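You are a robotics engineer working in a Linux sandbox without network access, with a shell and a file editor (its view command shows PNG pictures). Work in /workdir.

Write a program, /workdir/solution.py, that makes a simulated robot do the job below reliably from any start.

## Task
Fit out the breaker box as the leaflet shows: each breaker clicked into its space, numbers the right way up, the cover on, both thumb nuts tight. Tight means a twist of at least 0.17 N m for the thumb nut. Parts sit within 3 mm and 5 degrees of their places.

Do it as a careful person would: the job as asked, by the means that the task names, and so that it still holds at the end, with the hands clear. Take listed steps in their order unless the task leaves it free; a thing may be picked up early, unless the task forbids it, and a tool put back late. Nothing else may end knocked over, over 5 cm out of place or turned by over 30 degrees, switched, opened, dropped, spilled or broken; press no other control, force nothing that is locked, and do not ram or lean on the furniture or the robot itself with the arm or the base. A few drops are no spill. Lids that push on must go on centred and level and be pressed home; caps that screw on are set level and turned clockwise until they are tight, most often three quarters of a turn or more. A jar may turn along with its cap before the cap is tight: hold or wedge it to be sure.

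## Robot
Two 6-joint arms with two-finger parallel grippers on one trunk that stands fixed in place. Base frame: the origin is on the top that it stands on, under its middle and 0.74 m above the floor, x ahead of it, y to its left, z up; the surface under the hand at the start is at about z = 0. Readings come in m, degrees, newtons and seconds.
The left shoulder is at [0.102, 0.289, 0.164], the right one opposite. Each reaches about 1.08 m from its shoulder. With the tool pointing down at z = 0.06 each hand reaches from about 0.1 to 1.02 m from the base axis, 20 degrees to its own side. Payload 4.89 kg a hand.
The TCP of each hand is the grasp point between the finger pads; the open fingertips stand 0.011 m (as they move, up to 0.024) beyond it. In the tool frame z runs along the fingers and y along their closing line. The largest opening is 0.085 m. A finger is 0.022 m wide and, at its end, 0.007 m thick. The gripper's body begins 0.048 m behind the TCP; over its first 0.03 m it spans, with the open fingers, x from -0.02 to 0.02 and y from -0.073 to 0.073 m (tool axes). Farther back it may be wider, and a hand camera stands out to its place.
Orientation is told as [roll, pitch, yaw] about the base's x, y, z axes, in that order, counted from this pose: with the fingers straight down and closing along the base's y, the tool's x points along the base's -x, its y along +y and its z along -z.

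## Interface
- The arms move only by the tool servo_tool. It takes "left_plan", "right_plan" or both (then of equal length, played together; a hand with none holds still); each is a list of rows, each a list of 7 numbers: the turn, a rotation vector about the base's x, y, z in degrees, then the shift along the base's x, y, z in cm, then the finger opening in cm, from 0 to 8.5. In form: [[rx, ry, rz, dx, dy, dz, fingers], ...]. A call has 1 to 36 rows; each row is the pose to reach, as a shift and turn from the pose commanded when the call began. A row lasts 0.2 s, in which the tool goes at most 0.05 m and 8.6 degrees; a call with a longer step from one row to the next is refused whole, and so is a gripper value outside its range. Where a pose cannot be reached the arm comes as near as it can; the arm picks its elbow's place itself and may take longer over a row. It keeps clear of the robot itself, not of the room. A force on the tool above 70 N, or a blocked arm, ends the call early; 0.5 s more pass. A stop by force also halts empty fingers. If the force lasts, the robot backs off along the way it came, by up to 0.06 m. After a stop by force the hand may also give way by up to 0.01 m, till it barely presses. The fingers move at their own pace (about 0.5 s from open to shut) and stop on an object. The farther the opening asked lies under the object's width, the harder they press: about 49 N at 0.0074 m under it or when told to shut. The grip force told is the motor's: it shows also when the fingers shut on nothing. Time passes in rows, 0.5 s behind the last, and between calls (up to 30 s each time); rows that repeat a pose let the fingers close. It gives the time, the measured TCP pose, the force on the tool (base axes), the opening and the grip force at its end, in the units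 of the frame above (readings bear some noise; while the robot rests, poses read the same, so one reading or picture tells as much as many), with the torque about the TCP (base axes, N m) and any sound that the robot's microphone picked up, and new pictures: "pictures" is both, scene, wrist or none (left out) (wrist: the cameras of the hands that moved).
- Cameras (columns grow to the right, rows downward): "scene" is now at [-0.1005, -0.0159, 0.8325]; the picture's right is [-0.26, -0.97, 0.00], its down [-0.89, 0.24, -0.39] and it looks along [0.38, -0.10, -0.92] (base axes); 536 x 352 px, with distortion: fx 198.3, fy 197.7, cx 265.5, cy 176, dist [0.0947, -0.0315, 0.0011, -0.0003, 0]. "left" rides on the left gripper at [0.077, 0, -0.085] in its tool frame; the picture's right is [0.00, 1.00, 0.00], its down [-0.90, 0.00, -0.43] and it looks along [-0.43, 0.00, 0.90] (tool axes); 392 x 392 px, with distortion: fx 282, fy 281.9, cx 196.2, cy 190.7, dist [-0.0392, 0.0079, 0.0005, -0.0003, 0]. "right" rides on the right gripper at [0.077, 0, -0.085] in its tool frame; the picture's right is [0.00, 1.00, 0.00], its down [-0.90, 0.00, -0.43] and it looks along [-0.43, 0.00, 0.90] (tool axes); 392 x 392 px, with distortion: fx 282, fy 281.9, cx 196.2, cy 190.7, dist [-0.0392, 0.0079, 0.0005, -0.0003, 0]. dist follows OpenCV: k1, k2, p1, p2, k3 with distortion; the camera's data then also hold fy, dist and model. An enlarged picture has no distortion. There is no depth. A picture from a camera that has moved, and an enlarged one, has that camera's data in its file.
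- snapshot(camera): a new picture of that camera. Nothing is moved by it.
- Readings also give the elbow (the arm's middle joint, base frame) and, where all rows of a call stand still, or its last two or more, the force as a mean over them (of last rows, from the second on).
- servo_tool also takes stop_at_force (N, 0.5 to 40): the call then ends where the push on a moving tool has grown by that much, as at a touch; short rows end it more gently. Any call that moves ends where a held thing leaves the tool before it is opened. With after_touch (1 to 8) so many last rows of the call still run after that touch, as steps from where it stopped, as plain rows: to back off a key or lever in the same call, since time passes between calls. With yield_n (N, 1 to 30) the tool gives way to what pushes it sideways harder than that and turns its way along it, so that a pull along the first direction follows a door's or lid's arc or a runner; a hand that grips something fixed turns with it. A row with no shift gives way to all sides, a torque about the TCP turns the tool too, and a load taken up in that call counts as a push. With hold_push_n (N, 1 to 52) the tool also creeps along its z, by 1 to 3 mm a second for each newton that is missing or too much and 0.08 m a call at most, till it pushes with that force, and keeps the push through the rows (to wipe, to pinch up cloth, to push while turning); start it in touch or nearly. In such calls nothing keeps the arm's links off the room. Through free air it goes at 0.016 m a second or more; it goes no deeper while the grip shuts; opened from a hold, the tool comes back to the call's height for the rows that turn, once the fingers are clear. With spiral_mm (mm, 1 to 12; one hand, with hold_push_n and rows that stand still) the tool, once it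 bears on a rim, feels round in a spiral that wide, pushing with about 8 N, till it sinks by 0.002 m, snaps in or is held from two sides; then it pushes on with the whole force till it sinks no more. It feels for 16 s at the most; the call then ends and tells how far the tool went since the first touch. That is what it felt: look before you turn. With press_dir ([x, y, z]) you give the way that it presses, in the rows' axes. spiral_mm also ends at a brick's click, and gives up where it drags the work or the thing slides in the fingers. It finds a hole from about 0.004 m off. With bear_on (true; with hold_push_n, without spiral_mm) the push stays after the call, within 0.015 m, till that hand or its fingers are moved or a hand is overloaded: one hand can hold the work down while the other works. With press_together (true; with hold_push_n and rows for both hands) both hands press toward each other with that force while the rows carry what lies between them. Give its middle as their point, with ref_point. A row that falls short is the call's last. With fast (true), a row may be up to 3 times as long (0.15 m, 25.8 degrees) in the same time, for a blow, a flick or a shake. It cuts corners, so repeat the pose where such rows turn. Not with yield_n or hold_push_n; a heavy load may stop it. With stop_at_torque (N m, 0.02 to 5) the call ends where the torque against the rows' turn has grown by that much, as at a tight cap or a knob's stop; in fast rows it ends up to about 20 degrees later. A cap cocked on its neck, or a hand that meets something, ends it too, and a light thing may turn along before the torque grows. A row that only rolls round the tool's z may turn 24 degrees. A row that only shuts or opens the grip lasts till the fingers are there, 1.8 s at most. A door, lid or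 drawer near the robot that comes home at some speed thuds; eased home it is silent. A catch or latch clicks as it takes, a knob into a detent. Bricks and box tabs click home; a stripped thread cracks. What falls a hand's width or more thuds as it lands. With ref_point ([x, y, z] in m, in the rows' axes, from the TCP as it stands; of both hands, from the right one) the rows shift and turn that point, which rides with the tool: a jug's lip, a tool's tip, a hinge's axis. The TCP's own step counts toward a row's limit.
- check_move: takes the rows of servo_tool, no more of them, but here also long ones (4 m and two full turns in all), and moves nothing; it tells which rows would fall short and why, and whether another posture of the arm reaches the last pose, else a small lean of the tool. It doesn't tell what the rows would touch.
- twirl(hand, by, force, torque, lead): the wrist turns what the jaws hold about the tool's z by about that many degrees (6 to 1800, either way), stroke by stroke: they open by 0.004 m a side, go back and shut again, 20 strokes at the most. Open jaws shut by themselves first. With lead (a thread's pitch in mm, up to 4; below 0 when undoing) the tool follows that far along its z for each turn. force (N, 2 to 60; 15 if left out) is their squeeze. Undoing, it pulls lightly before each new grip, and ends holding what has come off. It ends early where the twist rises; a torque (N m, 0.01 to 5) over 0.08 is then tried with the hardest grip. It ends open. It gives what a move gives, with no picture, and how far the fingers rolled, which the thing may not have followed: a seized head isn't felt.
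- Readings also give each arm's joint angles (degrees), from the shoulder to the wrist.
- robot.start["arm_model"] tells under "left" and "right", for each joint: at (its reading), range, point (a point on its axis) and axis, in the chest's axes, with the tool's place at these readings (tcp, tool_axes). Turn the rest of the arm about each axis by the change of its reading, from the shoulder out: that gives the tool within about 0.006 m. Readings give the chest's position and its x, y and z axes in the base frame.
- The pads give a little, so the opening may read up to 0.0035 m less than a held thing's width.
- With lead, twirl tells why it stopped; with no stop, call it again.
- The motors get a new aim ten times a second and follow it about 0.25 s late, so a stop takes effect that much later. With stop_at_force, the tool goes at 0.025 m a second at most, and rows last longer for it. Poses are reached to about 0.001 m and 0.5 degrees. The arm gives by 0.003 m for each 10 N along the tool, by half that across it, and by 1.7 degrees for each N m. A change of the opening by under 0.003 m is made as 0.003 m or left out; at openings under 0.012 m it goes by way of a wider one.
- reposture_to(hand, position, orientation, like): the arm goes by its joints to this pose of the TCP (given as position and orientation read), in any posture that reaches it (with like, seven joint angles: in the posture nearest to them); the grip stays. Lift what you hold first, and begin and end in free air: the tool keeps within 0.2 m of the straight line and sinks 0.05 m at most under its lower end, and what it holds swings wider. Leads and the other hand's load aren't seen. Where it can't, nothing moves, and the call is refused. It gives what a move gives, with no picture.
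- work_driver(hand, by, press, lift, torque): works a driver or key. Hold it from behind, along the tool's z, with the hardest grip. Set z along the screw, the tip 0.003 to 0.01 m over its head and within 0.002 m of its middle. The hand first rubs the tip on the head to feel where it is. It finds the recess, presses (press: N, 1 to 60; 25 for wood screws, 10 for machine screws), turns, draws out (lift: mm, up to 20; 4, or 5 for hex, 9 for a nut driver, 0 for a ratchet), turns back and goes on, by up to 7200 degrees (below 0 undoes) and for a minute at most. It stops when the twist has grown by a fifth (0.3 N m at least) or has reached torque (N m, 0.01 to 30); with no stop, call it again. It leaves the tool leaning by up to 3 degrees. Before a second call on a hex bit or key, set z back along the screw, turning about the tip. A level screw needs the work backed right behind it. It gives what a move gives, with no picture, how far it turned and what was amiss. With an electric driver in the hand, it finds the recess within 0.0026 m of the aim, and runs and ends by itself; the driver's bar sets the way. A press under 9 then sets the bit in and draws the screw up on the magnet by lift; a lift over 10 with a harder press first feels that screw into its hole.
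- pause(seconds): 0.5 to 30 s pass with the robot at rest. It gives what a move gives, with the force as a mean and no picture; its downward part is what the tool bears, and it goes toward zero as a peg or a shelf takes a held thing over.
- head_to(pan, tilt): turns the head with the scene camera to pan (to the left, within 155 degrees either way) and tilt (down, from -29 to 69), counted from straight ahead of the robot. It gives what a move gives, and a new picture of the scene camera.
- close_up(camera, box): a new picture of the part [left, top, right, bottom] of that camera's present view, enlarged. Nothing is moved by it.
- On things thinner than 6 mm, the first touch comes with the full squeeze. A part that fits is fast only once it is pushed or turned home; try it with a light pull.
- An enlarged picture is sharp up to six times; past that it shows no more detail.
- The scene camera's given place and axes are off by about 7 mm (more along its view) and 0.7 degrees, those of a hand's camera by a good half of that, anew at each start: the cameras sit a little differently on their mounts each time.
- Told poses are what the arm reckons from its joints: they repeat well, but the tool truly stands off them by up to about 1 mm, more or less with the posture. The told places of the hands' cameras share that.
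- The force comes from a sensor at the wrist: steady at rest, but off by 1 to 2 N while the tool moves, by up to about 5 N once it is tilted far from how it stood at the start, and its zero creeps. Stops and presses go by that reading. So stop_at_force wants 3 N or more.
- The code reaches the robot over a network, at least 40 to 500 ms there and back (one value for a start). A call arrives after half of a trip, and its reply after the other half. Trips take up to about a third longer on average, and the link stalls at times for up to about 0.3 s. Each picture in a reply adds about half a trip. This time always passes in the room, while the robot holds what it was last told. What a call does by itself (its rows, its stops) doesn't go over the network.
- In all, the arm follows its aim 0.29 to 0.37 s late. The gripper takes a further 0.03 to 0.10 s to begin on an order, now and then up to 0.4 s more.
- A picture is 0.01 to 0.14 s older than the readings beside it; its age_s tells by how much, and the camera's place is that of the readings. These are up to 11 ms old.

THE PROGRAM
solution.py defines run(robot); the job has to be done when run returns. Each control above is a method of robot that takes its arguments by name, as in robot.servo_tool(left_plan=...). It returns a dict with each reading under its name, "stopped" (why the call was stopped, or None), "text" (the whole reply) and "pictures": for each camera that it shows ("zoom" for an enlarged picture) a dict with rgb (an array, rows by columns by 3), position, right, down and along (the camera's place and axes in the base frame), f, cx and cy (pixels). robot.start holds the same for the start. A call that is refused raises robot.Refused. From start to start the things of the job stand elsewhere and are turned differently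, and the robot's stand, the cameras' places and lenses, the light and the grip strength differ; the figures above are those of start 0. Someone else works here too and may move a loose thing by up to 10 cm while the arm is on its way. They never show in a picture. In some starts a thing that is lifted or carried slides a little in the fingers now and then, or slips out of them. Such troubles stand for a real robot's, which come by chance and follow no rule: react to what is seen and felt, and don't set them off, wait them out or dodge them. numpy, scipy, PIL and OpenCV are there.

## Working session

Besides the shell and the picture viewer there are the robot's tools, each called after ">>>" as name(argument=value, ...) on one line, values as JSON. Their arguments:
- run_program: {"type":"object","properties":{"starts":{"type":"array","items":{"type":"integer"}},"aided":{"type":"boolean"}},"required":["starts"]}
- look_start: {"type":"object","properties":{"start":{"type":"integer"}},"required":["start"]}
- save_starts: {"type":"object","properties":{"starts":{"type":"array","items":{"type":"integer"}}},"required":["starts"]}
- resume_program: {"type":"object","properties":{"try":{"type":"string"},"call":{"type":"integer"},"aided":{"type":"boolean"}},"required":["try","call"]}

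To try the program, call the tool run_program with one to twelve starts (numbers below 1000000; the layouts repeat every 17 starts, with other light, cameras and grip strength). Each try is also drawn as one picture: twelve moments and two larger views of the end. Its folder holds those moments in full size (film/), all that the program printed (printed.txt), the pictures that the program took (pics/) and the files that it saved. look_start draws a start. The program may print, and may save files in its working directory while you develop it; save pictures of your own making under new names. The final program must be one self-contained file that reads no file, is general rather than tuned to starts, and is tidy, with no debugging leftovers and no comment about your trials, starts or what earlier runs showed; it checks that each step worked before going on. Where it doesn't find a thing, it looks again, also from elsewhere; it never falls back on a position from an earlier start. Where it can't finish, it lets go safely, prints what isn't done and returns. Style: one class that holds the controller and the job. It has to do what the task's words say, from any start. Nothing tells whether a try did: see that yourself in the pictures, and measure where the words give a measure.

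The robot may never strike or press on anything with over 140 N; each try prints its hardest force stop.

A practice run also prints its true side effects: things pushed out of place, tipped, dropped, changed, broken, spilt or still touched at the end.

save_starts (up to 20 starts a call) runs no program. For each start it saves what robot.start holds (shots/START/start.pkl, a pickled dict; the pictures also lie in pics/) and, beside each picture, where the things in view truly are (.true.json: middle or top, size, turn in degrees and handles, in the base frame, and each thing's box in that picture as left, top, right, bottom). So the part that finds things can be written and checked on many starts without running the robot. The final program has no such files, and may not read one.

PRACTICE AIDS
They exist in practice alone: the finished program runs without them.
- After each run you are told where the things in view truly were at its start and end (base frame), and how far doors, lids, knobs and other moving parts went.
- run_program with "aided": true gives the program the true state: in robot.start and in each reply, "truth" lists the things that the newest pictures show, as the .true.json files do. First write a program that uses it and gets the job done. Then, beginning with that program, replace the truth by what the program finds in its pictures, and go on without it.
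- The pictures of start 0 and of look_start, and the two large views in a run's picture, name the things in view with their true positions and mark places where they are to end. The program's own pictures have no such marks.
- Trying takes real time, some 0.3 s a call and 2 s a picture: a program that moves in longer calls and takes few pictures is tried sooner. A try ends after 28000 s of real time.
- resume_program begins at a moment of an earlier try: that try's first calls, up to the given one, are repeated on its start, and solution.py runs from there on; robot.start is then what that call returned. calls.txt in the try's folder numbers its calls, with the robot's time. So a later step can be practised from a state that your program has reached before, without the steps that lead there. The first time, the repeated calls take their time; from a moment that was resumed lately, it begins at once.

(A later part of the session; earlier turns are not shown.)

```bash
cd /workdir && cat src/20_models.py src/30_look.py src/40_fit.py
```

```text
    # ------------------------------------------------------------------ models of the parts (mm)

    @staticmethod
    def rectangle(x0, x1, y0, y1):
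        return [(x0, y0), (x1, y0), (x1, y1), (x0, y1)]

    @staticmethod
    def circle(x, y, radius, sides=12):
        angles = np.arange(sides) * 2 * np.pi / sides
        return list(np.column_stack([x + radius * np.cos(angles), y + radius * np.sin(angles)]))

    def prism(self, outline, low, high, axis=2, bevel=0.0, parts="tsb", shine=0):
        """Edges of an extruded counter-clockwise outline: its top, sides and bottom.

        An edge is a row of: start, end, the normals of its two faces, its bevel, and how much
        lighter its inside is known to be. A flat outline with only a top is a print on a face.
        """
        order = np.roll([0, 1, 2], axis + 1)
        corners, up = np.array(outline, float), np.array([0, 0, 1.0])
        steps = self.unit(np.roll(corners, -1, 0) - corners)
        normals = np.column_stack([steps[:, 1], -steps[:, 0], np.zeros(len(steps))])
        edges = []
        for i, (a, b) in enumerate(zip(corners, np.roll(corners, -1, 0))):
            convex = self.cross(normals[i - 1], normals[i])[2] > 0
            choices = {"t": ((*a, high), (*b, high), up, normals[i] if high > low else up, bevel),
                       "s": ((*a, low), (*a, high), normals[i - 1], normals[i], bevel * convex),
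                       "b": ((*b, low), (*a, low), -up, normals[i], bevel)}
            for part in parts:
                edges.append([*np.array(choices[part][:4])[:, order].ravel(), choices[part][4], shine])
        return edges

    def patch(self, tint, xs, ys, zs, normal=(0, 0, 1), weight=1.0):
        """Spots of one colour on a grid: place, normal, colour and weight."""
        return [[*point, *normal, self.TINTS.index(tint), weight] for point in itertools.product(xs, ys, zs)]

    def model(self, blocks, edges, spots, spacing, **traits):
        """A model with its edges cut into marks: place, direction, two normals, bevel and shine.

        Its traits tell how to search for it: the ways it rests, the turns and the step to try, and
        how far from these it may then lie (mm along and degrees about the base's axes).
        """
        marks = []
        for edge in np.array(edges, float):
            way = edge[3:6] - edge[:3]
            count = int(np.linalg.norm(way) / spacing) + 1
            marks += [[*(edge[:3] + way * part) / 1000, *self.unit(way), *edge[6:12], edge[12] / 1000, edge[13]]
                      for part in np.arange(1, count + 1) / (count + 1)]
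        spots = np.array(spots, float) / [1000, 1000, 1000, 1, 1, 1, 1, 1]
        marks = np.array(marks)
        middle = (marks[:, :3].min(0) + marks[:, :3].max(0)) / 2
        return Record(solids=self.blocks(blocks), marks=marks, spots=spots, middle=middle, **traits)

    def breaker_model(self, half, body, lever):
        side = [(-38, 0), (38, 0), (38, 45), (22, 45), (22, 60), (-22, 60), (-22, 45), (-38, 45)]
        toggle = half - 6.6
        edges = (self.prism(side, -half, half, axis=0, bevel=0.9)
                 + self.prism(self.rectangle(-toggle, toggle, -3.5, 7), 60, 69, bevel=0.9, parts="ts")
                 + self.prism(self.rectangle(-9, 9, -18.5, -9.5), 60, 60, parts="t", shine=1))
        across = (4 - half, half - 4)
        spots = (self.patch(body, across, (-33, 33), [45]) + self.patch(body, across, [-5, 10], [60], weight=0.5)
                 + self.patch(body, across, (-30, 0, 30), [0], (0, 0, -1))
                 + self.patch(lever, [0], [2], [69], weight=2))
        for way in (-1, 1):
            spots += (self.patch(body, [way * half], (-33, 0, 33), (5, 40), (way, 0, 0))
                      + self.patch(body, [way * half], (-17, 17), [55], (way, 0, 0))
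                      + self.patch(body, across, [way * 38], (6, 39), (0, way, 0))
                      + self.patch(lever, [way * toggle], [2], [65], (way, 0, 0), weight=2)
                      + self.patch(lever, [0], [1.75 + way * 5.25], [65], (0, way, 0)))
        blocks = [(-half, half, -38, 38, 0, 45), (-half, half, -22, 22, 45, 60), (-toggle, toggle, -3.5, 7, 60, 69)]
        rests = [self.frame((0, 0, height / 1000 + 0.005), turn) @ self.frame((0, 0, -0.028))
                 for height, turn in ((28, (0, 0, 0)), (half, (0, 90, 0)), (38, (90, 0, 0)))]
        return self.model(blocks, edges, spots, 3.5, rests=rests, yaws=range(0, 360, 10), step=0.006,
                          spread=(6, 6, 5, 8, 8, 8), flat=2.5, slack=(2, 0.1, 2, 0.1, 3, 0.1),
                          grasps=self.breaker_grasps(half))

    def box_model(self):
        edges = (self.prism(self.rectangle(-125, 125, -85, 85), 0, 55)
                 + self.prism(self.rectangle(-122, 122, -82, 82)[::-1], 3, 55, parts="t"))
        spots = self.patch("copper", np.arange(-76.2, 77, 25.4), [16], [11], weight=2)
        for _, x in self.SPACES:
            edges += self.prism(self.rectangle(x - 10, x + 10, -26, -10), 11, 11, parts="t", shine=1)
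            spots += self.patch("light", [x], [-18], [11], weight=2)
        spots += self.patch("grey", (-115, -60, 0, 60, 115), (-75, 75), [55])
        blocks = [(-125, 125, -85, 85, 0, 11)]
        for way in (-1, 1):
            blocks += [(122 * way, 125 * way, -85, 85, 0, 55), (-125, 125, 82 * way, 85 * way, 0, 55),
                       (-104, 104, 38.3 * way, 45 * way, 0, 27), (-5, 5, 63 * way, 73 * way, 0, 55),
                       (-3, 3, 65 * way, 71 * way, 55, 67)]
        return self.model(blocks, edges, spots, 5, rests=[np.eye(4)], yaws=range(0, 360, 5), step=0.007,
                          spread=(10, 10, 2, 0.3, 0.3, 5), flat=5)

    def cover_model(self):
        edges = (self.prism(self.rectangle(-125, 125, -85, 85), 0, 2, parts="t")
                 + self.prism(self.rectangle(-102.4, 102.4, -22.9, 22.9)[::-1], 0, 2, parts="t"))
        spots = (self.patch("grey", (-115, -60, 0, 60, 115), (-78, -30, 30, 78), [2])
                 + self.patch("wood", (-95, 0, 95), (-8, 8), [0]))
        blocks = []
        for way in (-1, 1):
            edges += (self.prism(self.rectangle(60 * way - 25, 60 * way + 25, 55 * way - 11, 55 * way + 11), 2, 2,
                                 parts="t")
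                      + self.prism(self.circle(0, 68 * way, 4.3), 2, 2, parts="t")
                      + self.prism(self.rectangle(123.5 * way - 1.5, 123.5 * way + 1.5, -30, 30), 2, 26, parts="t"))
            spots += self.patch("red", 60 * way + np.array([-22, 22]), [55 * way + 6], [2])
            blocks += [(-125, 125, 22.9 * way, 85 * way, 0, 2), (102.4 * way, 125 * way, -85, 85, 0, 2),
                       (122 * way, 125 * way, -30, 30, 0, 26)]
        return self.model(blocks, edges, spots, 5, rests=[self.frame((0, 0, 0.02))], yaws=range(0, 360, 5),
                          step=0.007, spread=(10, 10, 8, 3, 3, 5), flat=0.6, slack=(2, 0.2, 2, 2, 2, 0.2),
                          grasps=self.cover_grasps())

    def nut_model(self):
        edges = (self.prism(self.circle(0, 0, 12.55, 24), 0, 16, bevel=0.8, parts="tb")
                 + self.prism(self.circle(0, 0, 3.2), 16, 16, parts="t", shine=-1))
        spots = self.patch("dark", [0], [0], [16])
        for x, y in self.circle(0, 0, 1, 8):
            spots += self.patch("brass", [8.5 * x], [8.5 * y], [16]) + self.patch("brass", [12.5 * x], [12.5 * y],
                                                                                  [7], (x, y, 0), 0.5)
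        rests = [self.frame((0, 0, height), (tilt, 0, 0)) @ self.frame((0, 0, -0.008))
                 for height, tilt in ((0.012, 0), (0.016, 30), (0.016, 55), (0.016, 90))]
        return self.model([(-11, 11, -11, 11, 0, 16)], edges, spots, 3, rests=rests, yaws=range(0, 360, 30),
                          step=0.004, spread=(4, 4, 5, 1.2, 1.2, 5), flat=14, slack=(2, 0.2, 0.5, 0.1, 0.7, 0.1),
                          grasps=self.nut_grasps())

    def leaflet_model(self):
        """The leaflet in a frame that leans with its face: x across, y up the face from its lower edge."""
        edges = self.prism(self.rectangle(-210, 210, 0, 297), 0, 0, parts="t")
        spots = self.patch("light", np.linspace(-200, 200, 5), (8, 140, 245), [0])
        return self.model([(-210, 210, 0, 300, -10, 0), (-210, 210, 0, 220, -160, 0)], edges, spots, 12,
                          rests=[self.frame((0, 0, 0.005), (61.3, 0, 0))], yaws=range(-120, -59, 3), step=0.01,
                          spread=(15, 15, 0.1, 0.1, 0.1, 4), flat=0)

    def joined(self, parts):
        """One model from (pose, model) pairs."""
        def moved(pose, rows, directions):
            rows = rows.copy()
            rows[:, :3] = self.carry(pose, rows[:, :3])
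            for k in directions:
                rows[:, k:k + 3] = rows[:, k:k + 3] @ pose[:3, :3].T
            return rows
        return Record(solids=np.vstack([self.placed(pose, model.solids) for pose, model in parts]),
                      marks=np.vstack([moved(pose, model.marks, (3, 6, 9)) for pose, model in parts]),
                      spots=np.vstack([moved(pose, model.spots, (3,)) for pose, model in parts]))

    def setup(self):
        self.models = {"double": self.breaker_model(25.1, "dark", "red"),
                       "ground-fault": self.breaker_model(12.4, "light", "yellow"),
                       "single": self.breaker_model(12.4, "dark", "blue"), "box": self.box_model(),
                       "cover": self.cover_model(), "nut": self.nut_model(), "leaflet": self.leaflet_model()}
        self.head = Record(name="scene", mount=np.eye(4), wood=None)

    def add(self, kind, pose):
        thing = Record(kind=kind, model=self.models[kind], pose=pose, seat=None, views=[], inspected=None,
                       moved=False, failures=0)
        self.things.append(thing)
        return thing

    # ------------------------------------------------------------------ taking pictures

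    def picture(self, camera, around=None):
        """A view from a hand's or the head's camera, enlarged to the given points if there are any."""
        lens = self.robot.start["pictures"][camera.name]
        size = np.array(lens["rgb"].shape[1::-1])
        low, high = np.zeros(2), size
        if around is not None:
            whole = Record(camera=camera, holder=self.holder(camera), focal=lens["f"], centre=(lens["cx"], lens["cy"]))
            pixels = self.project(whole, around)[0]
            half = np.minimum(1, max((np.ptp(pixels, axis=0) / size).max(), 1 / 6)) * size / 2
            middle = np.clip((pixels.min(0) + pixels.max(0)) / 2, half, size - half)
            low, high = middle - half, middle + half
        shot = self.call("close_up", camera=camera.name, box=[round(v) for v in (*low, *high)])["pictures"]["zoom"]
        view = Record(camera=camera, holder=self.holder(camera), focal=shot["f"], centre=(shot["cx"], shot["cy"]),
                      rgb=shot["rgb"], robot=np.vstack([self.mast[:-1]] + [self.body(arm) for arm in self.arms
                                                                           if arm is not camera]))
        if camera is not self.head:
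            fingers = self.gripper(float(self.reading(camera, "opening")))[:-1]
            view.robot = np.vstack([view.robot, self.links(camera, self.angles(camera))[1][:5],
                                    self.placed(view.holder, fingers)])
        return self.develop(view)

    def develop(self, view):
        """Adds the picture's tones, for edges, and its colours as told from those of the wooden top."""
        rgb = cv2.GaussianBlur(view.rgb.astype(np.float32), (0, 0), 0.7)
        view.size = np.array(rgb.shape[1::-1])
        view.tone = np.sqrt(rgb + 6) @ np.array([[0.3, 1.2, -0.6], [0.45, 0, 1.2], [0.25, -1.2, -0.6]], np.float32)
        red, green, blue = np.log(rgb + 8).transpose(2, 0, 1)
        light, warm, yellow = (red + green + blue) / 3, red - blue, 2 * green - red - blue
        lit = light > np.log(60)
        if view.camera.wood is None:
            wood = lit & (abs(warm - np.percentile(warm[lit], 80)) < 0.12)
            view.camera.wood = [np.median(channel[wood]) for channel in (light, warm, yellow)]
        warm, yellow = warm - view.camera.wood[1], yellow - view.camera.wood[2]
        wood = lit & (abs(warm) < 0.1)
        light = light - (np.median(light[wood]) if wood.mean() > 0.1 else view.camera.wood[0])
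        view.colours = np.dstack([0.6 * light, warm, 0.7 * yellow])
        grey = (-warm - 0.17) / 0.1
        tints = {"wood": (0.17 - abs(warm)) / 0.1, "grey": grey,
                 "dark": np.maximum(np.minimum(grey, (-light - 0.25) / 0.2), (-light - 0.75) / 0.3),
                 "light": np.minimum((-warm - 0.12) / 0.1, (light + 0.6) / 0.25),
                 "red": (-yellow - 0.25) / 0.15, "yellow": np.minimum(yellow - 0.2, warm - 0.15) / 0.15,
                 "blue": (-warm - 0.6) / 0.15, "copper": (warm - 0.15) / 0.15,
                 "brass": np.minimum(yellow - 0.12, warm - 0.1) / 0.08}
        view.tints = np.clip(np.dstack([tints[name] for name in self.TINTS]), -1, 1)
        return view

    def holder(self, camera):
        """The pose of what carries a camera."""
        return self.head.pose if camera is self.head else self.tool(camera)

    def turn_head(self, pan, tilt):
        shot = self.call("head_to", pan=pan, tilt=tilt)["pictures"]["scene"]
        self.head.pose = np.eye(4)
        self.head.pose[:3] = np.column_stack([shot[key] for key in ("right", "down", "along", "position")])

    @staticmethod
    def eye(view):
        return view.holder @ view.camera.mount

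    def project(self, view, points):
        """Pixels and depths of points in the base frame."""
        eye = self.eye(view)
        local = (points - eye[:3, 3]) @ eye[:3, :3]
        depth = np.maximum(local[..., 2], 1e-3)
        return view.focal * local[..., :2] / depth[..., None] + view.centre, depth

    @staticmethod
    def sample(image, pixels):
        """An image's values between its pixels; zero outside."""
        grid = pixels.astype(np.float32).reshape(len(pixels), -1, 2)
        values = cv2.remap(image, grid, None, cv2.INTER_LINEAR)
        return values.reshape(pixels.shape[:-1] + image.shape[2:])

    @staticmethod
    def hidden(eye, points, solids, margin):
        """Which points have one of the solids, grown by the margin, between them and the eye."""
        turns = solids[:, 3:12].reshape(-1, 3, 3)
        start = (points[None] - solids[:, None, :3]) @ turns
        way = (eye - solids[:, None, :3]) @ turns - start + 1e-12
        half = (solids[:, 12:15] + solids[:, 15:] * [1, 1, 0.7] + margin)[:, None]
        near, far = (-np.sign(way) * half - start) / way, (np.sign(way) * half - start) / way
        miss = abs(start[..., 0] * way[..., 1] - start[..., 1] * way[..., 0]) / np.hypot(way[..., 0], way[..., 1])
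        beside_round = (solids[:, 15:] > 0) & (miss > half[..., 0])
        return ((np.maximum(near.max(2), 0) < np.minimum(far.min(2), 1)) & ~beside_round).any(0)

    def viewpoint(self, arm, target, distance, earlier=(), sight_angle=30, tool_angle=0):
        """The nearest free posture that shows the target, from another side than the earlier views."""
        now, obstacles, neighbour = self.angles(arm), self.obstacles(), self.parked_body(self.other(arm))
        choices = []
        for yaw, tilt in itertools.product(range(0, 360, 20), itertools.product((0, 25, -25), (-10, 3, 22), [0])):
            pose = self.frame(turn=(0, 0, yaw)) @ self.frame(turn=tilt) @ self.TOOL_DOWN
            eye = pose @ arm.mount
            sight = self.unit(eye[:3, :3] @ (0, -0.08, 1))
            pose[:3, 3] = target - distance * sight - eye[:3, 3]
            fresh = all(sight @ self.unit(target - self.eye(view)[:3, 3])
                        < np.cos(np.radians(sight_angle)) and self.apart(pose, view.holder)[1] > tool_angle
                        for view in earlier)
            angles = self.inverse(arm, pose) if fresh else None
            if angles is not None:
                lean = np.degrees(np.arccos(-sight[2]))
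                choices.append((np.linalg.norm(angles - now) + abs(lean - 24) / 30, angles, sight))
        for _, angles, sight in sorted(choices, key=lambda choice: choice[0]):
            beam = self.capsule(target - 0.05 * sight, target - (distance - 0.05) * sight, 0.015)[None]
            robot = np.vstack([self.mast, neighbour, self.links(arm, angles)[1][:5]])
            if (min(self.room(arm, angles, self.WIDE, obstacles, neighbour=neighbour)) > 0.025
                    and self.gap(beam, robot) > 0):
                return angles
        return None

    def look(self, arm, target, distance, count, earlier=(), **wishes):
        """Views of a point from as many sides as asked for and as can be had."""
        views = []
        for _ in range(count):
            angles = self.viewpoint(arm, np.array(target), distance, [*earlier, *views], **wishes)
            if angles is not None:
                arm.grip = self.WIDE
                self.travel(arm, angles)
                views.append(self.picture(arm))
        return views

    # ------------------------------------------------------------------ fitting models to pictures

    def visible_marks(self, model, pose, view, others):
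        """The model's marks that a view shows, each put on the side of its bevel that draws the edge."""
        marks, eye = model.marks, self.eye(view)[:3, 3]
        points = self.carry(pose, marks[:, :3])
        toward = self.unit(eye - points) @ pose[:3, :3]
        first, second = (marks[:, 6:9] * toward).sum(1), (marks[:, 9:12] * toward).sum(1)
        pixels = self.project(view, points)[0]
        shown = (np.maximum(first, second) > 0.1) & (pixels > 4).all(1) & (pixels < view.size - 5).all(1)
        shown &= abs((marks[:, 3:6] * toward).sum(1)) < 0.93
        for solids, margin in ((self.placed(pose, model.solids), -0.0004), (others, 0.0005), (view.robot, 0.002)):
            shown[shown] = ~self.hidden(eye, points[shown], solids, margin)
        share = np.where(np.minimum(first, second) > 0.15, 0.5, (first > second) == (first + second > 0))[:, None]
        marks = marks.copy()
        marks[:, :3] -= marks[:, 12:13] * (share * marks[:, 6:9] + (1 - share) * marks[:, 9:12])
        return marks[shown]

    def match(self, marks, pose, view, reach):
        """For each mark: the nearest clear edge across it within reach, the way across, and its weight."""
        points = self.carry(pose, marks[:, :3])
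        pixels, depth = self.project(view, points)
        along = self.unit(self.project(view, points + 1e-4 * marks[:, 3:6] @ pose[:3, :3].T)[0] - pixels)
        across = along[:, ::-1] * [1, -1]
        span = max(2.0, reach * view.focal / np.median(depth))
        offsets = np.arange(-np.ceil(span) - 1, np.ceil(span) + 1.1, 0.5)
        grid = (pixels[:, None, None] + offsets[:, None, None] * across[:, None, None]
                + np.array([[-1.5], [0], [1.5]]) * along[:, None, None])
        tones = self.sample(view.tone, grid).mean(2)
        slopes = tones[:, 2:] - tones[:, :-2]
        strength = np.linalg.norm(slopes, axis=2)
        left, middle, right = strength[:, :-2], strength[:, 1:-1], strength[:, 2:]
        peaks = (middle >= left) & (middle > right) & (slopes[:, 1:-1, 0] * marks[:, 13:] >= 0)
        merit = peaks * middle / (middle + 0.2 * span) * np.exp(-(offsets[2:-2] / span) ** 2)
        best = (np.arange(len(marks)), merit.argmax(1))
        left, middle, right = left[best], middle[best], right[best]
        found = offsets[2:-2][best[1]] + 0.25 * (left - right) / np.minimum(left + right - 2 * middle, -1e-6)
        weight = peaks[best] * np.clip((middle - 0.08) / 0.25, 0, 1)
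        return pixels + np.clip(found, -span - 1, span + 1)[:, None] * across, across, weight, span

    def fit(self, model, pose, views, spread, reaches, others=None, camera=None, axes=np.eye(3)):
        """Moves a model onto the edges in the views; with a camera given, its mount is adjusted too.

        `spread` is how far off the pose may be: mm along and degrees about the given axes.
        Gives the pose, the share of its marks that lie on an edge, and how many marks were seen.
        """
        others = self.table if others is None else others
        pivot = model.marks[:, :3].mean(0)
        start = pose @ self.frame(pivot)
        basis = np.eye(12)
        basis[:3, :3] = basis[3:6, 3:6] = axes
        firmness = basis * np.r_[spread, [5, 5, 5, 0.7, 0.7, 0.7] if camera else [1e-6] * 6] ** -2.0 @ basis.T
        scale = np.tile(np.repeat([0.001, np.pi / 180], 3), 2)
        nominal = np.eye(4) if camera in (None, self.head) else self.CAMERA_MOUNT
        support, count = 0.0, 0
        for step, reach in enumerate(reaches):
            if step % 3 == 0:
                shown = [(view, self.visible_marks(model, pose, view, others)) for view in views]
                shown = [(view, marks) for view, marks in shown if len(marks)]
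            matches = [self.match(marks, pose, view, reach / 1000) for view, marks in shown]
            for _ in range(3):
                centre = pose @ self.frame(pivot)
                shift, turn = self.difference(start, centre)
                slip, twist = self.difference(np.eye(4), np.linalg.inv(nominal) @ (camera.mount if camera else nominal))
                normal = firmness.copy()
                pull = -firmness @ np.r_[shift * 1000, turn, slip * 1000, twist]
                support, count = 0.0, 0
                for (view, marks), (found, across, weight, span) in zip(shown, matches):
                    eye, points = self.eye(view), self.carry(pose, marks[:, :3])
                    local = (points - eye[:3, 3]) @ eye[:3, :3]
                    flat = local[:, :2] / local[:, 2:]
                    error = ((view.focal * flat + view.centre - found) * across).sum(1)
                    slope = np.column_stack([across, -(across * flat).sum(1)]) * view.focal / local[:, 2:]
                    push = slope @ eye[:3, :3].T
                    rows = np.hstack([push, self.cross(points - centre[:3, 3], push),
                                      (view.camera is camera) * np.hstack([-slope, self.cross(slope, local)])]) * scale
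                    trust = weight / (1 + (error / max(0.6, span / 4)) ** 2)
                    normal += rows.T @ (rows * trust[:, None])
                    pull -= rows.T @ (error * trust)
                    tolerance = np.maximum(1.0, 0.0007 * view.focal / local[:, 2])
                    support, count = support + (weight * (abs(error) < tolerance)).sum(), count + len(marks)
                change = np.linalg.solve(normal, pull)
                pose = (self.frame(centre[:3, 3] + change[:3] / 1000, change[3:6])
                        @ self.shifted(pose, -centre[:3, 3]))
                if camera:
                    camera.mount = camera.mount @ self.frame(change[6:9] / 1000, change[9:])
        return pose, support / max(count, 1), count

    def evidence(self, view, known, blur):
        """Maps of a view's colours and edge directions, blank where the robot or a known thing is in the way."""
        eye = self.eye(view)
        pixels = np.dstack(np.meshgrid(*(np.arange(1, size, 3) for size in view.size)))
        rays = np.dstack([(pixels - view.centre) / view.focal, np.ones(pixels.shape[:2])]) @ eye[:3, :3].T
        ground = (eye[:3, 3] + rays * (0.012 - eye[2, 3]) / np.minimum(rays[..., 2:], -0.05)).reshape(-1, 3)
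        covered = self.hidden(eye[:3, 3], ground, np.vstack([view.robot, known]), 0.001).reshape(pixels.shape[:2])
        clear = cv2.resize((~covered).astype(np.float32), tuple(view.size))[..., None]
        width = blur * view.focal / eye[2, 3]
        smooth = cv2.GaussianBlur(view.colours, (0, 0), max(0.5, width / 3))
        down, right = np.gradient(smooth, axis=(0, 1))
        twice = np.dstack([(right ** 2 - down ** 2).sum(2), 2 * (right * down).sum(2)])
        edges = twice / (np.linalg.norm(twice, axis=2, keepdims=True) + (0.1 / max(2.0, width)) ** 2)
        return view.tints * clear, cv2.GaussianBlur(edges, (0, 0), width / 1.5) * (0.3 + 0.7 * clear)

    def rate(self, model, poses, view, maps, marks=None):
        """How well each of many poses agrees with a view's colours or, given marks, with its edges."""
        into = (np.linalg.inv(self.eye(view)) @ poses).astype(np.float32)
        turns, shifts = np.swapaxes(into[:, :3, :3], 1, 2), into[:, None, :3, 3]
        rows = (model.spots if marks is None else marks).astype(np.float32)
        local = rows[:, :3] @ turns + shifts
        flat = local[..., :2] / np.maximum(local[..., 2:], 1e-3)
        pixels = np.clip(flat * np.float32(view.focal) + np.float32(view.centre) + 0.5, -1, view.size).astype(int)
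        inside = ((pixels >= 0) & (pixels < view.size)).all(2)
        u, v = np.minimum(pixels, view.size - 1).transpose(2, 0, 1)
        toward = -self.unit(shifts @ into[:, :3, :3])[:, 0]
        if marks is None:
            weight = np.maximum(toward @ rows[:, 3:6].T, 0) * rows[:, 7]
            value = maps[0][v, u, rows[:, 6].astype(int)]
        else:
            weight = np.maximum(toward @ rows[:, 6:9].T, toward @ rows[:, 9:12].T).clip(0, 0.6)
            way = rows[:, 3:6] @ turns
            x, y = self.unit(way[..., :2] - flat * way[..., 2:]).transpose(2, 0, 1)
            value = maps[1][v, u, 0] * (y * y - x * x) - 2 * maps[1][v, u, 1] * x * y
        return (value * weight * inside).sum(1) / (weight.sum(1) + 1e-6)

    def search(self, model, views, maps, area, turns, step):
        """Poses of a model, turned in the given ways, in an area (x0, x1, y0, y1), best first."""
        def total(poses, marks=None):
            parts = np.array_split(poses, len(poses) // 4000 + 1)
            return sum(np.concatenate([self.rate(model, part, view, chart, marks) for part in parts])
                       for view, chart in zip(views, maps))

        def spread(turns, cells):
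            poses = np.tile(np.array(turns), (len(cells), 1, 1, 1))
            poses[:, :, :2, 3] += cells[:, None]
            return poses.reshape(-1, 4, 4)

        cells = np.dstack(np.meshgrid(np.arange(*area[:2], step), np.arange(*area[2:], step))).reshape(-1, 2)
        if len(cells) * len(turns) > 200000:
            promise = total(spread(turns[::len(turns) // 8 + 1], cells)).reshape(len(cells), -1).max(1)
            cells = cells[np.argsort(-promise)[:200000 // len(turns)]]
        poses = spread(turns, cells)
        scores = total(poses)
        best = np.argsort(-scores)[:16000]
        scores = scores[best] + 1.5 * total(poses[best], model.marks[::max(1, len(model.marks) // 110)])
        return poses[best][np.argsort(-scores)]
```

```bash
cd /workdir && cat src/50_find.py src/60_grasp.py
```

```text
    # ------------------------------------------------------------------ finding the things

    def middle(self, thing):
        return self.carry(thing.pose, thing.model.middle)

    def lowest(self, model, pose):
        return self.carry(pose, model.marks[:, :3])[:, 2].min()

    def forget(self, *things):
        self.things = [thing for thing in self.things if not any(thing is other for other in things)]

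    def loose(self, *kinds):
        """The known parts that are neither fitted nor held."""
        return [thing for thing in self.things if thing.kind in (kinds or self.PARTS) and thing.seat is None
                and not any(arm.load and arm.load.thing is thing for arm in self.arms)]

    def missing(self, kinds):
        """The parts of these kinds whose whereabouts aren't known."""
        return [kind for kind in dict.fromkeys(kinds)
                for _ in range(self.PARTS.get(kind, 1) - sum(thing.kind == kind for thing in self.things))]

    def distinct(self, model, poses, count):
        """The first poses of a ranked list that differ from one another."""
        middles, left, chosen = poses[:, :3, :3] @ model.middle + poses[:, :3, 3], np.ones(len(poses), bool), []
        while left.any() and len(chosen) < count:
            first = left.argmax()
            chosen.append(poses[first])
            alike = poses[:, :3, 2] @ poses[first, :3, 2] > 0.94
            if model is not self.models["nut"]:
                alike &= abs(poses[:, :3, 1] @ poses[first, :3, 1]) > 0.94
            left &= ~(alike & (np.linalg.norm(middles - middles[first], axis=1) < 2.5 * model.step))
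        return chosen

    def level(self, model, pose):
        """The nearest pose that has one of the model's faces flat, turned about the model's middle."""
        axis = abs(pose[2, :3]).argmax()
        turn = Rotation.align_vectors([0, 0, 1], pose[:3, axis] * np.sign(pose[2, axis]))[0].as_rotvec(degrees=True)
        middle = self.carry(pose, model.middle)
        return self.frame(middle, turn) @ self.shifted(pose, -middle)

    def settled(self, model, pose):
        """A fitted pose put right: what is nearly level is level, and nothing lies under the table's top."""
        if self.apart(pose, self.level(model, pose))[1] < model.flat:
            pose = self.level(model, pose)
        return self.shifted(pose, (0, 0, max(0.0, -self.lowest(model, pose))))

    def detect(self, kinds, views, area):
        """Adds the best things of the listed kinds that the views show in an area, none inside another."""
        known, found, added = self.obstacles(), [], []
        for kind in sorted(set(kinds)):
            model = self.models[kind]
            maps = [self.evidence(view, known, model.step) for view in views]
            turns = [self.frame(turn=(0, 0, yaw)) @ rest for rest in model.rests for yaw in model.yaws]
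            for pose in self.distinct(model, self.search(model, views, maps, area, turns, model.step),
                                      3 + 4 * kinds.count(kind)):
                reaches = model.step * np.array([1100, 900, 700, 500, 350, 300])
                pose, support, count = self.fit(model, pose, views, model.spread, reaches, known)
                if count > 0.2 * len(model.marks):
                    colour = np.average([self.rate(model, pose[None], *seen)[0] for seen in zip(views, maps)], weights=[
                        1 + len(self.visible_marks(model, pose, view, known)) for view in views])
                    found.append((min(support + colour, 3 * support), kind, self.settled(model, pose)))
        wanted = list(kinds)
        for merit, kind, pose in sorted(found, key=lambda entry: -entry[0]):
            solids = self.placed(pose, self.models[kind].solids)
            if kind in wanted and merit > 1.15 and self.gap(solids, self.obstacles()[1:]) > -0.009:
                wanted.remove(kind)
                added.append(self.add(kind, pose))
                added[-1].merit = merit
        return added

    def overview(self, area, height=0.0):
        """A view of an area from the head, with both arms out of the way."""
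        for arm in self.arms:
            self.park(arm)
        return self.picture(self.head, np.array(list(itertools.product(area[:2], area[2:], (0, height)))))

    def nearer_arm(self, point):
        return self.arms[int(point[1] < 0)]

    def find(self, kinds, first):
        """Looks for the missing parts of these kinds all over the table: with the head, then with the hands."""
        areas = sorted(self.AREAS.values(), key=lambda area: area is not self.AREAS[first])
        for thorough, area in itertools.product((False, True), areas):
            wanted = self.missing(kinds)
            if not wanted:
                return
            views = [self.overview(area)]
            guesses = self.detect(wanted, views, area)
            if thorough or sum(thing.kind in self.BREAKERS for thing in guesses) > 1:
                corners = [(area[0], area[2], 0), (area[1], area[3], 0)]
                points = np.array(corners if thorough else [self.middle(thing) for thing in guesses])
                centre = (points.min(0) + points.max(0)) / 2
                views += self.look(self.nearer_arm(centre), centre, 0.38, 3)
                self.forget(*guesses)
                for _ in range(2):
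                    self.detect(self.missing(kinds), views, area)

    def refit(self, thing, views):
        """Fits a part anew to close views. Tells whether they confirm it; None if they show too little of it."""
        model, others = thing.model, self.obstacles(thing)
        pose, support, count = self.fit(model, thing.pose, views, model.spread, (6, 5, 4, 3, 2, 1.5), others)
        if count < 0.25 * len(model.marks) * len(views):
            return None
        pose, support, _ = max((self.fit(model, pose @ self.frame(turn=(0, 0, end)), views, model.spread,
                                         (2, 1.5, 1.2), others)
                                for end in ((0, 180) if thing.kind in self.BREAKERS else (0,))),
                               key=lambda result: result[1])
        if support < 0.55:
            return False
        thing.pose, thing.views = self.settled(model, pose), views
        return True

    def inspect(self, arm, thing):
        """Looks at a part and what lies around it from close by. Tells whether it is where it was thought to be."""
        centre = self.middle(thing)
        views = self.look(arm, centre, 0.17 + 1.1 * np.linalg.norm(thing.model.solids[:, 12:14], axis=1).max(), 2)
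        if not views:
            raise RuntimeError(f"the {arm.name} hand can't get a view of the {thing.kind}")
        nearby = [other for other in self.loose() if np.linalg.norm(self.middle(other) - centre) < 0.15]
        verdicts = [(other, self.refit(other, views)) for other in nearby]
        gone = [other for other, verdict in verdicts if verdict is False or (verdict is None and other is thing)]
        self.forget(*gone)
        self.detect([other.kind for other in gone], views, np.repeat(centre[:2], 2) + [-0.13, 0.13, -0.13, 0.13])
        thing.inspected = arm
        return not any(other is thing for other in gone)

    # ------------------------------------------------------------------ keeping track of the box

    def fitted(self):
        return [thing for thing in self.things if thing.seat is not None]

    def assembly(self):
        """The box with all that has been fitted, as one model, and the solids of everything else."""
        parts = [(np.eye(4), self.box.model)] + [(thing.seat, thing.model) for thing in self.fitted()]
        held = [self.placed(self.tool(arm) @ arm.load.pose, arm.load.thing.model.solids)
                for arm in self.arms if arm.load]
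        return self.joined(parts), np.vstack([self.obstacles(self.box, *self.fitted()), *held])

    def move_box(self, pose):
        self.box.pose = pose
        for thing in self.fitted():
            thing.pose = pose @ thing.seat

    def seek_box(self, views, reach, turn):
        """The best rough pose of the box within some distance and degrees of where it was."""
        model, others = self.assembly()
        maps = [self.evidence(view, others, 0.008) for view in views]
        level = self.shifted(self.box.pose, self.box.pose[:3, 3] * [-1, -1, 0])
        area = np.repeat(self.box.pose[:2, 3], 2) + reach * np.array([-1, 1, -1, 1])
        turns = [self.frame(turn=(0, 0, yaw)) @ level for yaw in range(-turn, turn + 1, 2)]
        return self.search(model, views, maps, area, turns, 0.003 + reach / 40)[0]

    def calibrate(self, arm):
        """Measures the box and the mount of a hand's camera together, from views all round."""
        views = self.look(arm, self.box.pose[:3, 3] + [0, 0, 0.02], 0.29, 5, sight_angle=15, tool_angle=55)
        for last in (len(views), 1) if len(views) > 2 else ():
            arm.mount = self.CAMERA_MOUNT.copy()
            pose, support, _ = self.fit(self.box.model, self.seek_box(views[-last:], 0.025, 4), views,
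                                        (15, 15, 3, 0.3, 0.3, 3), (11, 9, 7, 5, 4, 3, 2, 1.5, 1.5), camera=arm)
            if support > 0.74:
                self.move_box(self.frame(pose[:3, 3], (0, 0, np.degrees(np.arctan2(pose[1, 0], pose[0, 0])))))
                return True
        arm.mount = self.CAMERA_MOUNT.copy()
        return False

    def calibrate_head(self, rough):
        """Corrects the head camera's pose by the box, which it saw at a rough pose and the hands have measured."""
        view = self.overview(self.AREAS["middle"])
        eye = self.eye(view)
        seen, true = (self.unit(pose[:3, 3] - eye[:3, 3]) @ eye[:3, :3] for pose in (rough, self.box.pose))
        self.head.mount = self.frame(turn=np.degrees(self.cross(seen, true)))
        if self.fit(self.box.model, self.box.pose, [view], [0.01] * 6, (6, 5, 4, 3, 2, 2), camera=self.head)[1] < 0.7:
            self.head.mount = np.eye(4)

    def check_box(self, view):
        """Brings the box's pose up to date from one view of a hand."""
        model, others = self.assembly()
        pose, support, _ = self.fit(model, self.box.pose, [view], (2, 2, 0.02, 0.002, 0.002, 1), (3, 2, 1.5, 1.2),
                                    others)
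        if support < 0.55:
            pose, support, _ = self.fit(model, self.seek_box([view], 0.11, 40), [view], (8, 8, 0.02, 0.002, 0.002, 3),
                                        (8, 6, 4, 3, 2, 1.5), others)
        if support < 0.55:
            raise RuntimeError("the box isn't in sight")
        self.move_box(pose)

    def survey(self):
        """Finds the leaflet, the box and the parts, and calibrates the cameras."""
        for arm in self.arms:
            self.draw_in(arm)
        for (pan, tilt), name in itertools.product(((0, 66), (0, 60), (15, 63)), ("middle", "left", "right")):
            self.turn_head(pan, tilt)
            self.forget(*self.things)
            self.detect(["leaflet"], [self.overview((0.3, 0.7, -0.35, 0.35), 0.3)], (0.3, 0.65, -0.3, 0.3))
            for self.box in self.detect(["box"], [self.overview(self.AREAS[name])], self.AREAS[name]):
                rough = self.box.pose
                if all(self.calibrate(arm) for arm in self.arms[::-1]):
                    self.calibrate_head(rough)
                    self.find(["cover", "nut"], "right")
                    self.find(self.BREAKERS, "left")
                    return self.map_table()
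        raise RuntimeError("the box wasn't found")

    def map_table(self):
        """Notes how far the table surely reaches, and where the boards under the parts make it uneven."""
        points = np.vstack([self.carry(thing.pose, thing.model.marks[:, :3]) for thing in self.things]
                           + [arm.base + [0, 0.06 * np.sign(arm.base[1]), 0] for arm in self.arms])
        self.surface = np.column_stack([points.min(0), points.max(0)])[:2].ravel() + [0.04, -0.01, 0.04, -0.04]
        if self.loose(*self.BREAKERS):
            points = np.vstack([self.carry(thing.pose, thing.model.marks[:, :3])
                                for thing in self.loose(*self.BREAKERS)]) * 1000
            low, high = points.min(0) - 10, points.max(0) + 10
            self.uneven.append(self.blocks([(low[0], high[0], low[1], high[1], 0, 9)]))
        for cover in self.loose("cover"):
            floor = self.shifted(cover.pose, (0, 0, -cover.pose[2, 3]))
            rack = self.blocks([(-110, 110, -147, 88, 0, 9), (-72, -58, -80, 80, 0, 21), (58, 72, -80, 80, 0, 21)])
            self.furniture = np.vstack([self.furniture, self.placed(floor, rack)])

    # ------------------------------------------------------------------ planning grasps

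    def grasp(self, tip, lean, spin, width, cost, home=False):
        """A way to hold a thing: the tool's pose in its frame, from the place of the fingertips (mm).

        The tool comes from above, spun about its own axis and then leant by a rotation vector.
        With a `home` grasp the thing can be put into its place.
        """
        pose = (self.frame(np.array(tip) / 1000, lean) @ self.frame(turn=(0, 0, spin)) @ self.TOOL_DOWN
                @ self.frame((0, 0, -self.fingertip(width / 1000))))
        return Record(pose=pose, width=width / 1000, cost=cost, home=home)

    def breaker_grasps(self, half):
        """By the ends of the nose or of the body, or by the sides; never on the toggle."""
        grasps = []
        for spin, lean in itertools.product((0, 180), np.arange(-180, 180, 7.5)):
            sine, cosine = np.sin(np.radians(lean)), np.cos(np.radians(lean))
            depth = np.sign(lean) * max(5 - half + 11 * abs(cosine), -9)
            if abs(lean) <= 120:
                grasps += [self.grasp((depth, 0, 47 + 11 * abs(sine)), (0, lean, 0), spin, 44,
                                      0.6 * abs(sine), lean == 0),
                           self.grasp((depth, 0, 27 - 7 * cosine), (0, lean, 0), spin, 76, 0.1)]
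            grasps.append(self.grasp((0, 0, 26), (lean, 0, 0), spin + 90, 2 * half, 0.4))
        return grasps

    def cover_grasps(self):
        return [self.grasp((x, 0, 2.8), (0, 0, 0), spin, 3, 0, True) for x in (-123.5, 123.5) for spin in (90, 270)]

    def nut_grasps(self):
        grasps = []
        for spin, lean in itertools.product(range(0, 360, 15), (0, 25, -25, 45, -45)):
            axis = lean * self.frame(turn=(0, 0, spin))[:3, 1]
            tip = self.carry(self.frame((0, 0, 8), axis), np.array([0, 0, -3.5]))
            grasps.append(self.grasp(tip, axis, spin, 25, abs(lean) / 45, lean == 0))
        return grasps

    def access(self, arm, tool, width, obstacles):
        """How the open hand gets to a tool pose along its z and away upward; None if it can't."""
        if tool[2, 2] > -0.35:
            return None
        poses = [tool @ self.frame((0, 0, -back)) for back in (0, 0.02, self.HOVER)]
        postures = [self.inverse(arm, pose) for pose in poses + [self.shifted(tool, (0, 0, self.HOVER))]]
        if any(angles is None for angles in postures) or np.ptp(postures, axis=0).max() > 1:
            return None
        neighbour = self.parked_body(self.other(arm))
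        for spare in (0.016, 0.008):
            opening, least = min(self.WIDE, width + spare), 0.008
            for angles, span in zip(postures + postures[:1], (opening, opening, opening, width, width)):
                hand, own = self.room(arm, angles, span, obstacles, neighbour=neighbour)
                least = min(least, hand if own > self.SELF_GAP else -1)
                if least < 0.002:
                    break
            else:
                ease = min(least, (opening - width) / 2)
                return Record(opening=opening, hover=postures[2], above=postures[3], cost=0.6 - 75 * ease)
        return None

    def holds(self, arm, thing, pose, home=False):
        """The grasps by which an arm can take a thing at a pose, best first, each with its access."""
        obstacles, now, choices = self.obstacles(thing), self.angles(arm), []
        for grasp in thing.model.grasps:
            tool = pose @ grasp.pose
            way = self.access(arm, tool, grasp.width, obstacles) if grasp.home or not home else None
            if way:
                effort = 0.03 * np.linalg.norm(way.hover - now) + 0.5 * (1 + tool[2, 2])
                choices.append((grasp.cost + way.cost + effort, grasp, way))
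        return [choice[1:] for choice in sorted(choices, key=lambda choice: choice[0])]

    def direct(self, arm, thing, pose, seats):
        """The easiest grasp that takes a thing from a pose to one of its seats, with that seat; or None."""
        obstacles, choices = self.obstacles(thing, *self.fitted()), []
        for (order, seat), (grasp, way) in itertools.product(enumerate(seats), self.holds(arm, thing, pose, True)):
            angles = self.inverse(arm, self.box.pose @ seat @ grasp.pose)
            if angles is not None:
                choices.append((way.cost + 0.1 * abs(angles - way.above).max() + order * (thing.kind == "cover"),
                                grasp, seat))
        for _, grasp, seat in sorted(choices, key=lambda choice: choice[0]):
            if self.access(arm, self.box.pose @ seat @ grasp.pose, grasp.width, obstacles):
                return grasp, seat
        return None

    def free_spots(self, thing):
        """Some points on the bare table, the roomiest and nearest first, where a thing can be set down."""
        solids = np.vstack([self.obstacles(thing)[1:], self.mast, *(self.parked_body(arm)[:1] for arm in self.arms),
                            *self.uneven])
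        spots, size = [], np.linalg.norm(thing.model.solids[:, 12:14], axis=1).max()
        for x, y in itertools.product(np.arange(*self.surface[:2], 0.02), np.arange(*self.surface[2:], 0.02)):
            space = self.gap(self.capsule((x, y, 0), (x, y, 0.1), size)[None], solids, 0.05)
            if space > 0.012:
                space += self.gap(self.capsule((x, y, 0.24), (x, y, 0.3), 0.15)[None], solids, 0.05)
                spots.append((np.linalg.norm(self.middle(thing)[:2] - (x, y)) - 4 * space, x, y))
        chosen = []
        for _, x, y in sorted(spots):
            if all(np.hypot(x - other[0], y - other[1]) > 0.05 for other in chosen):
                chosen.append((x, y, 0))
        return chosen[:4]

    def set_downs(self, arm, thing, pose, rest, spots, holds=None):
        """Yields grasps with poses on free spots, resting in the given way, that an arm can bring a thing to."""
        obstacles, choices = self.obstacles(thing), []
        for grasp, way in holds or self.holds(arm, thing, pose):
            for (order, spot), yaw in itertools.product(enumerate(spots), range(0, 360, 30)):
                place = self.frame(spot, (0, 0, yaw)) @ rest
                tool = place @ grasp.pose
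                angles = self.inverse(arm, tool) if tool[2, 2] < -0.35 else None
                if angles is not None:
                    cost = grasp.cost + way.cost + 1 + (tool[2, 2] + (pose @ grasp.pose)[2, 2]) / 2
                    choices.append((cost + 0.05 * order + 0.08 * np.linalg.norm(angles - way.hover), grasp, place))
        for _, grasp, place in sorted(choices, key=lambda choice: choice[0])[:800]:
            way = self.access(arm, place @ grasp.pose, grasp.width, obstacles)
            if way and way.cost < 0.35:
                yield grasp, place

    def resting(self, thing):
        """The thing at the origin, lying level on the face that it now lies on."""
        pose = self.level(thing.model, thing.pose)
        return self.shifted(pose, [*-self.carry(pose, thing.model.middle)[:2], -self.lowest(thing.model, pose)])

    def plan(self, things, seats):
        """The next move toward seating one of some like parts: to its seat, upright, or to where there is room."""
        pairs = sorted(itertools.product(self.arms, things), key=lambda pair: (
            pair[1].failures, pair[0] is not self.nearer_arm(self.middle(pair[1])), pair[1].inspected is None))
        for arm, thing in pairs:
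            found = self.direct(arm, thing, thing.pose, seats) if thing.pose[2, 2] > 0.96 else None
            if found:
                return Record(arm=arm, thing=thing, grasp=found[0], seat=found[1], place=None)

        def seatable(thing, pose):
            return any(self.direct(arm, thing, pose, seats) for arm in self.arms)

        def raisable(thing, pose):
            return any(self.set_downs(self.nearer_arm(pose[:3, 3]), thing, pose, np.eye(4), [pose[:3, 3] * [1, 1, 0]]))

        blockers = sorted((other for other in self.loose(*self.BREAKERS) if not any(other is t for t in things)),
                          key=lambda other: min(self.apart(other.pose, thing.pose)[0] for thing in things))
        moves = [(arm, thing, np.eye(4), seatable) for arm, thing in pairs]
        moves += [(arm, thing, self.resting(thing), raisable) for arm, thing in pairs]
        moves += [(arm, other, rest, lambda *_: True) for other in blockers if not other.moved
                  for rest in (np.eye(4), self.resting(other)) for arm in self.arms]
        for arm, thing, rest, useful in moves:
            options = self.set_downs(arm, thing, thing.pose, rest, self.free_spots(thing))
            for grasp, place in itertools.islice(options, 24):
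                if useful(thing, place):
                    return Record(arm=arm, thing=thing, grasp=grasp, seat=None, place=place)
        raise RuntimeError(f"no hand can take hold of the {things[0].kind}")
```

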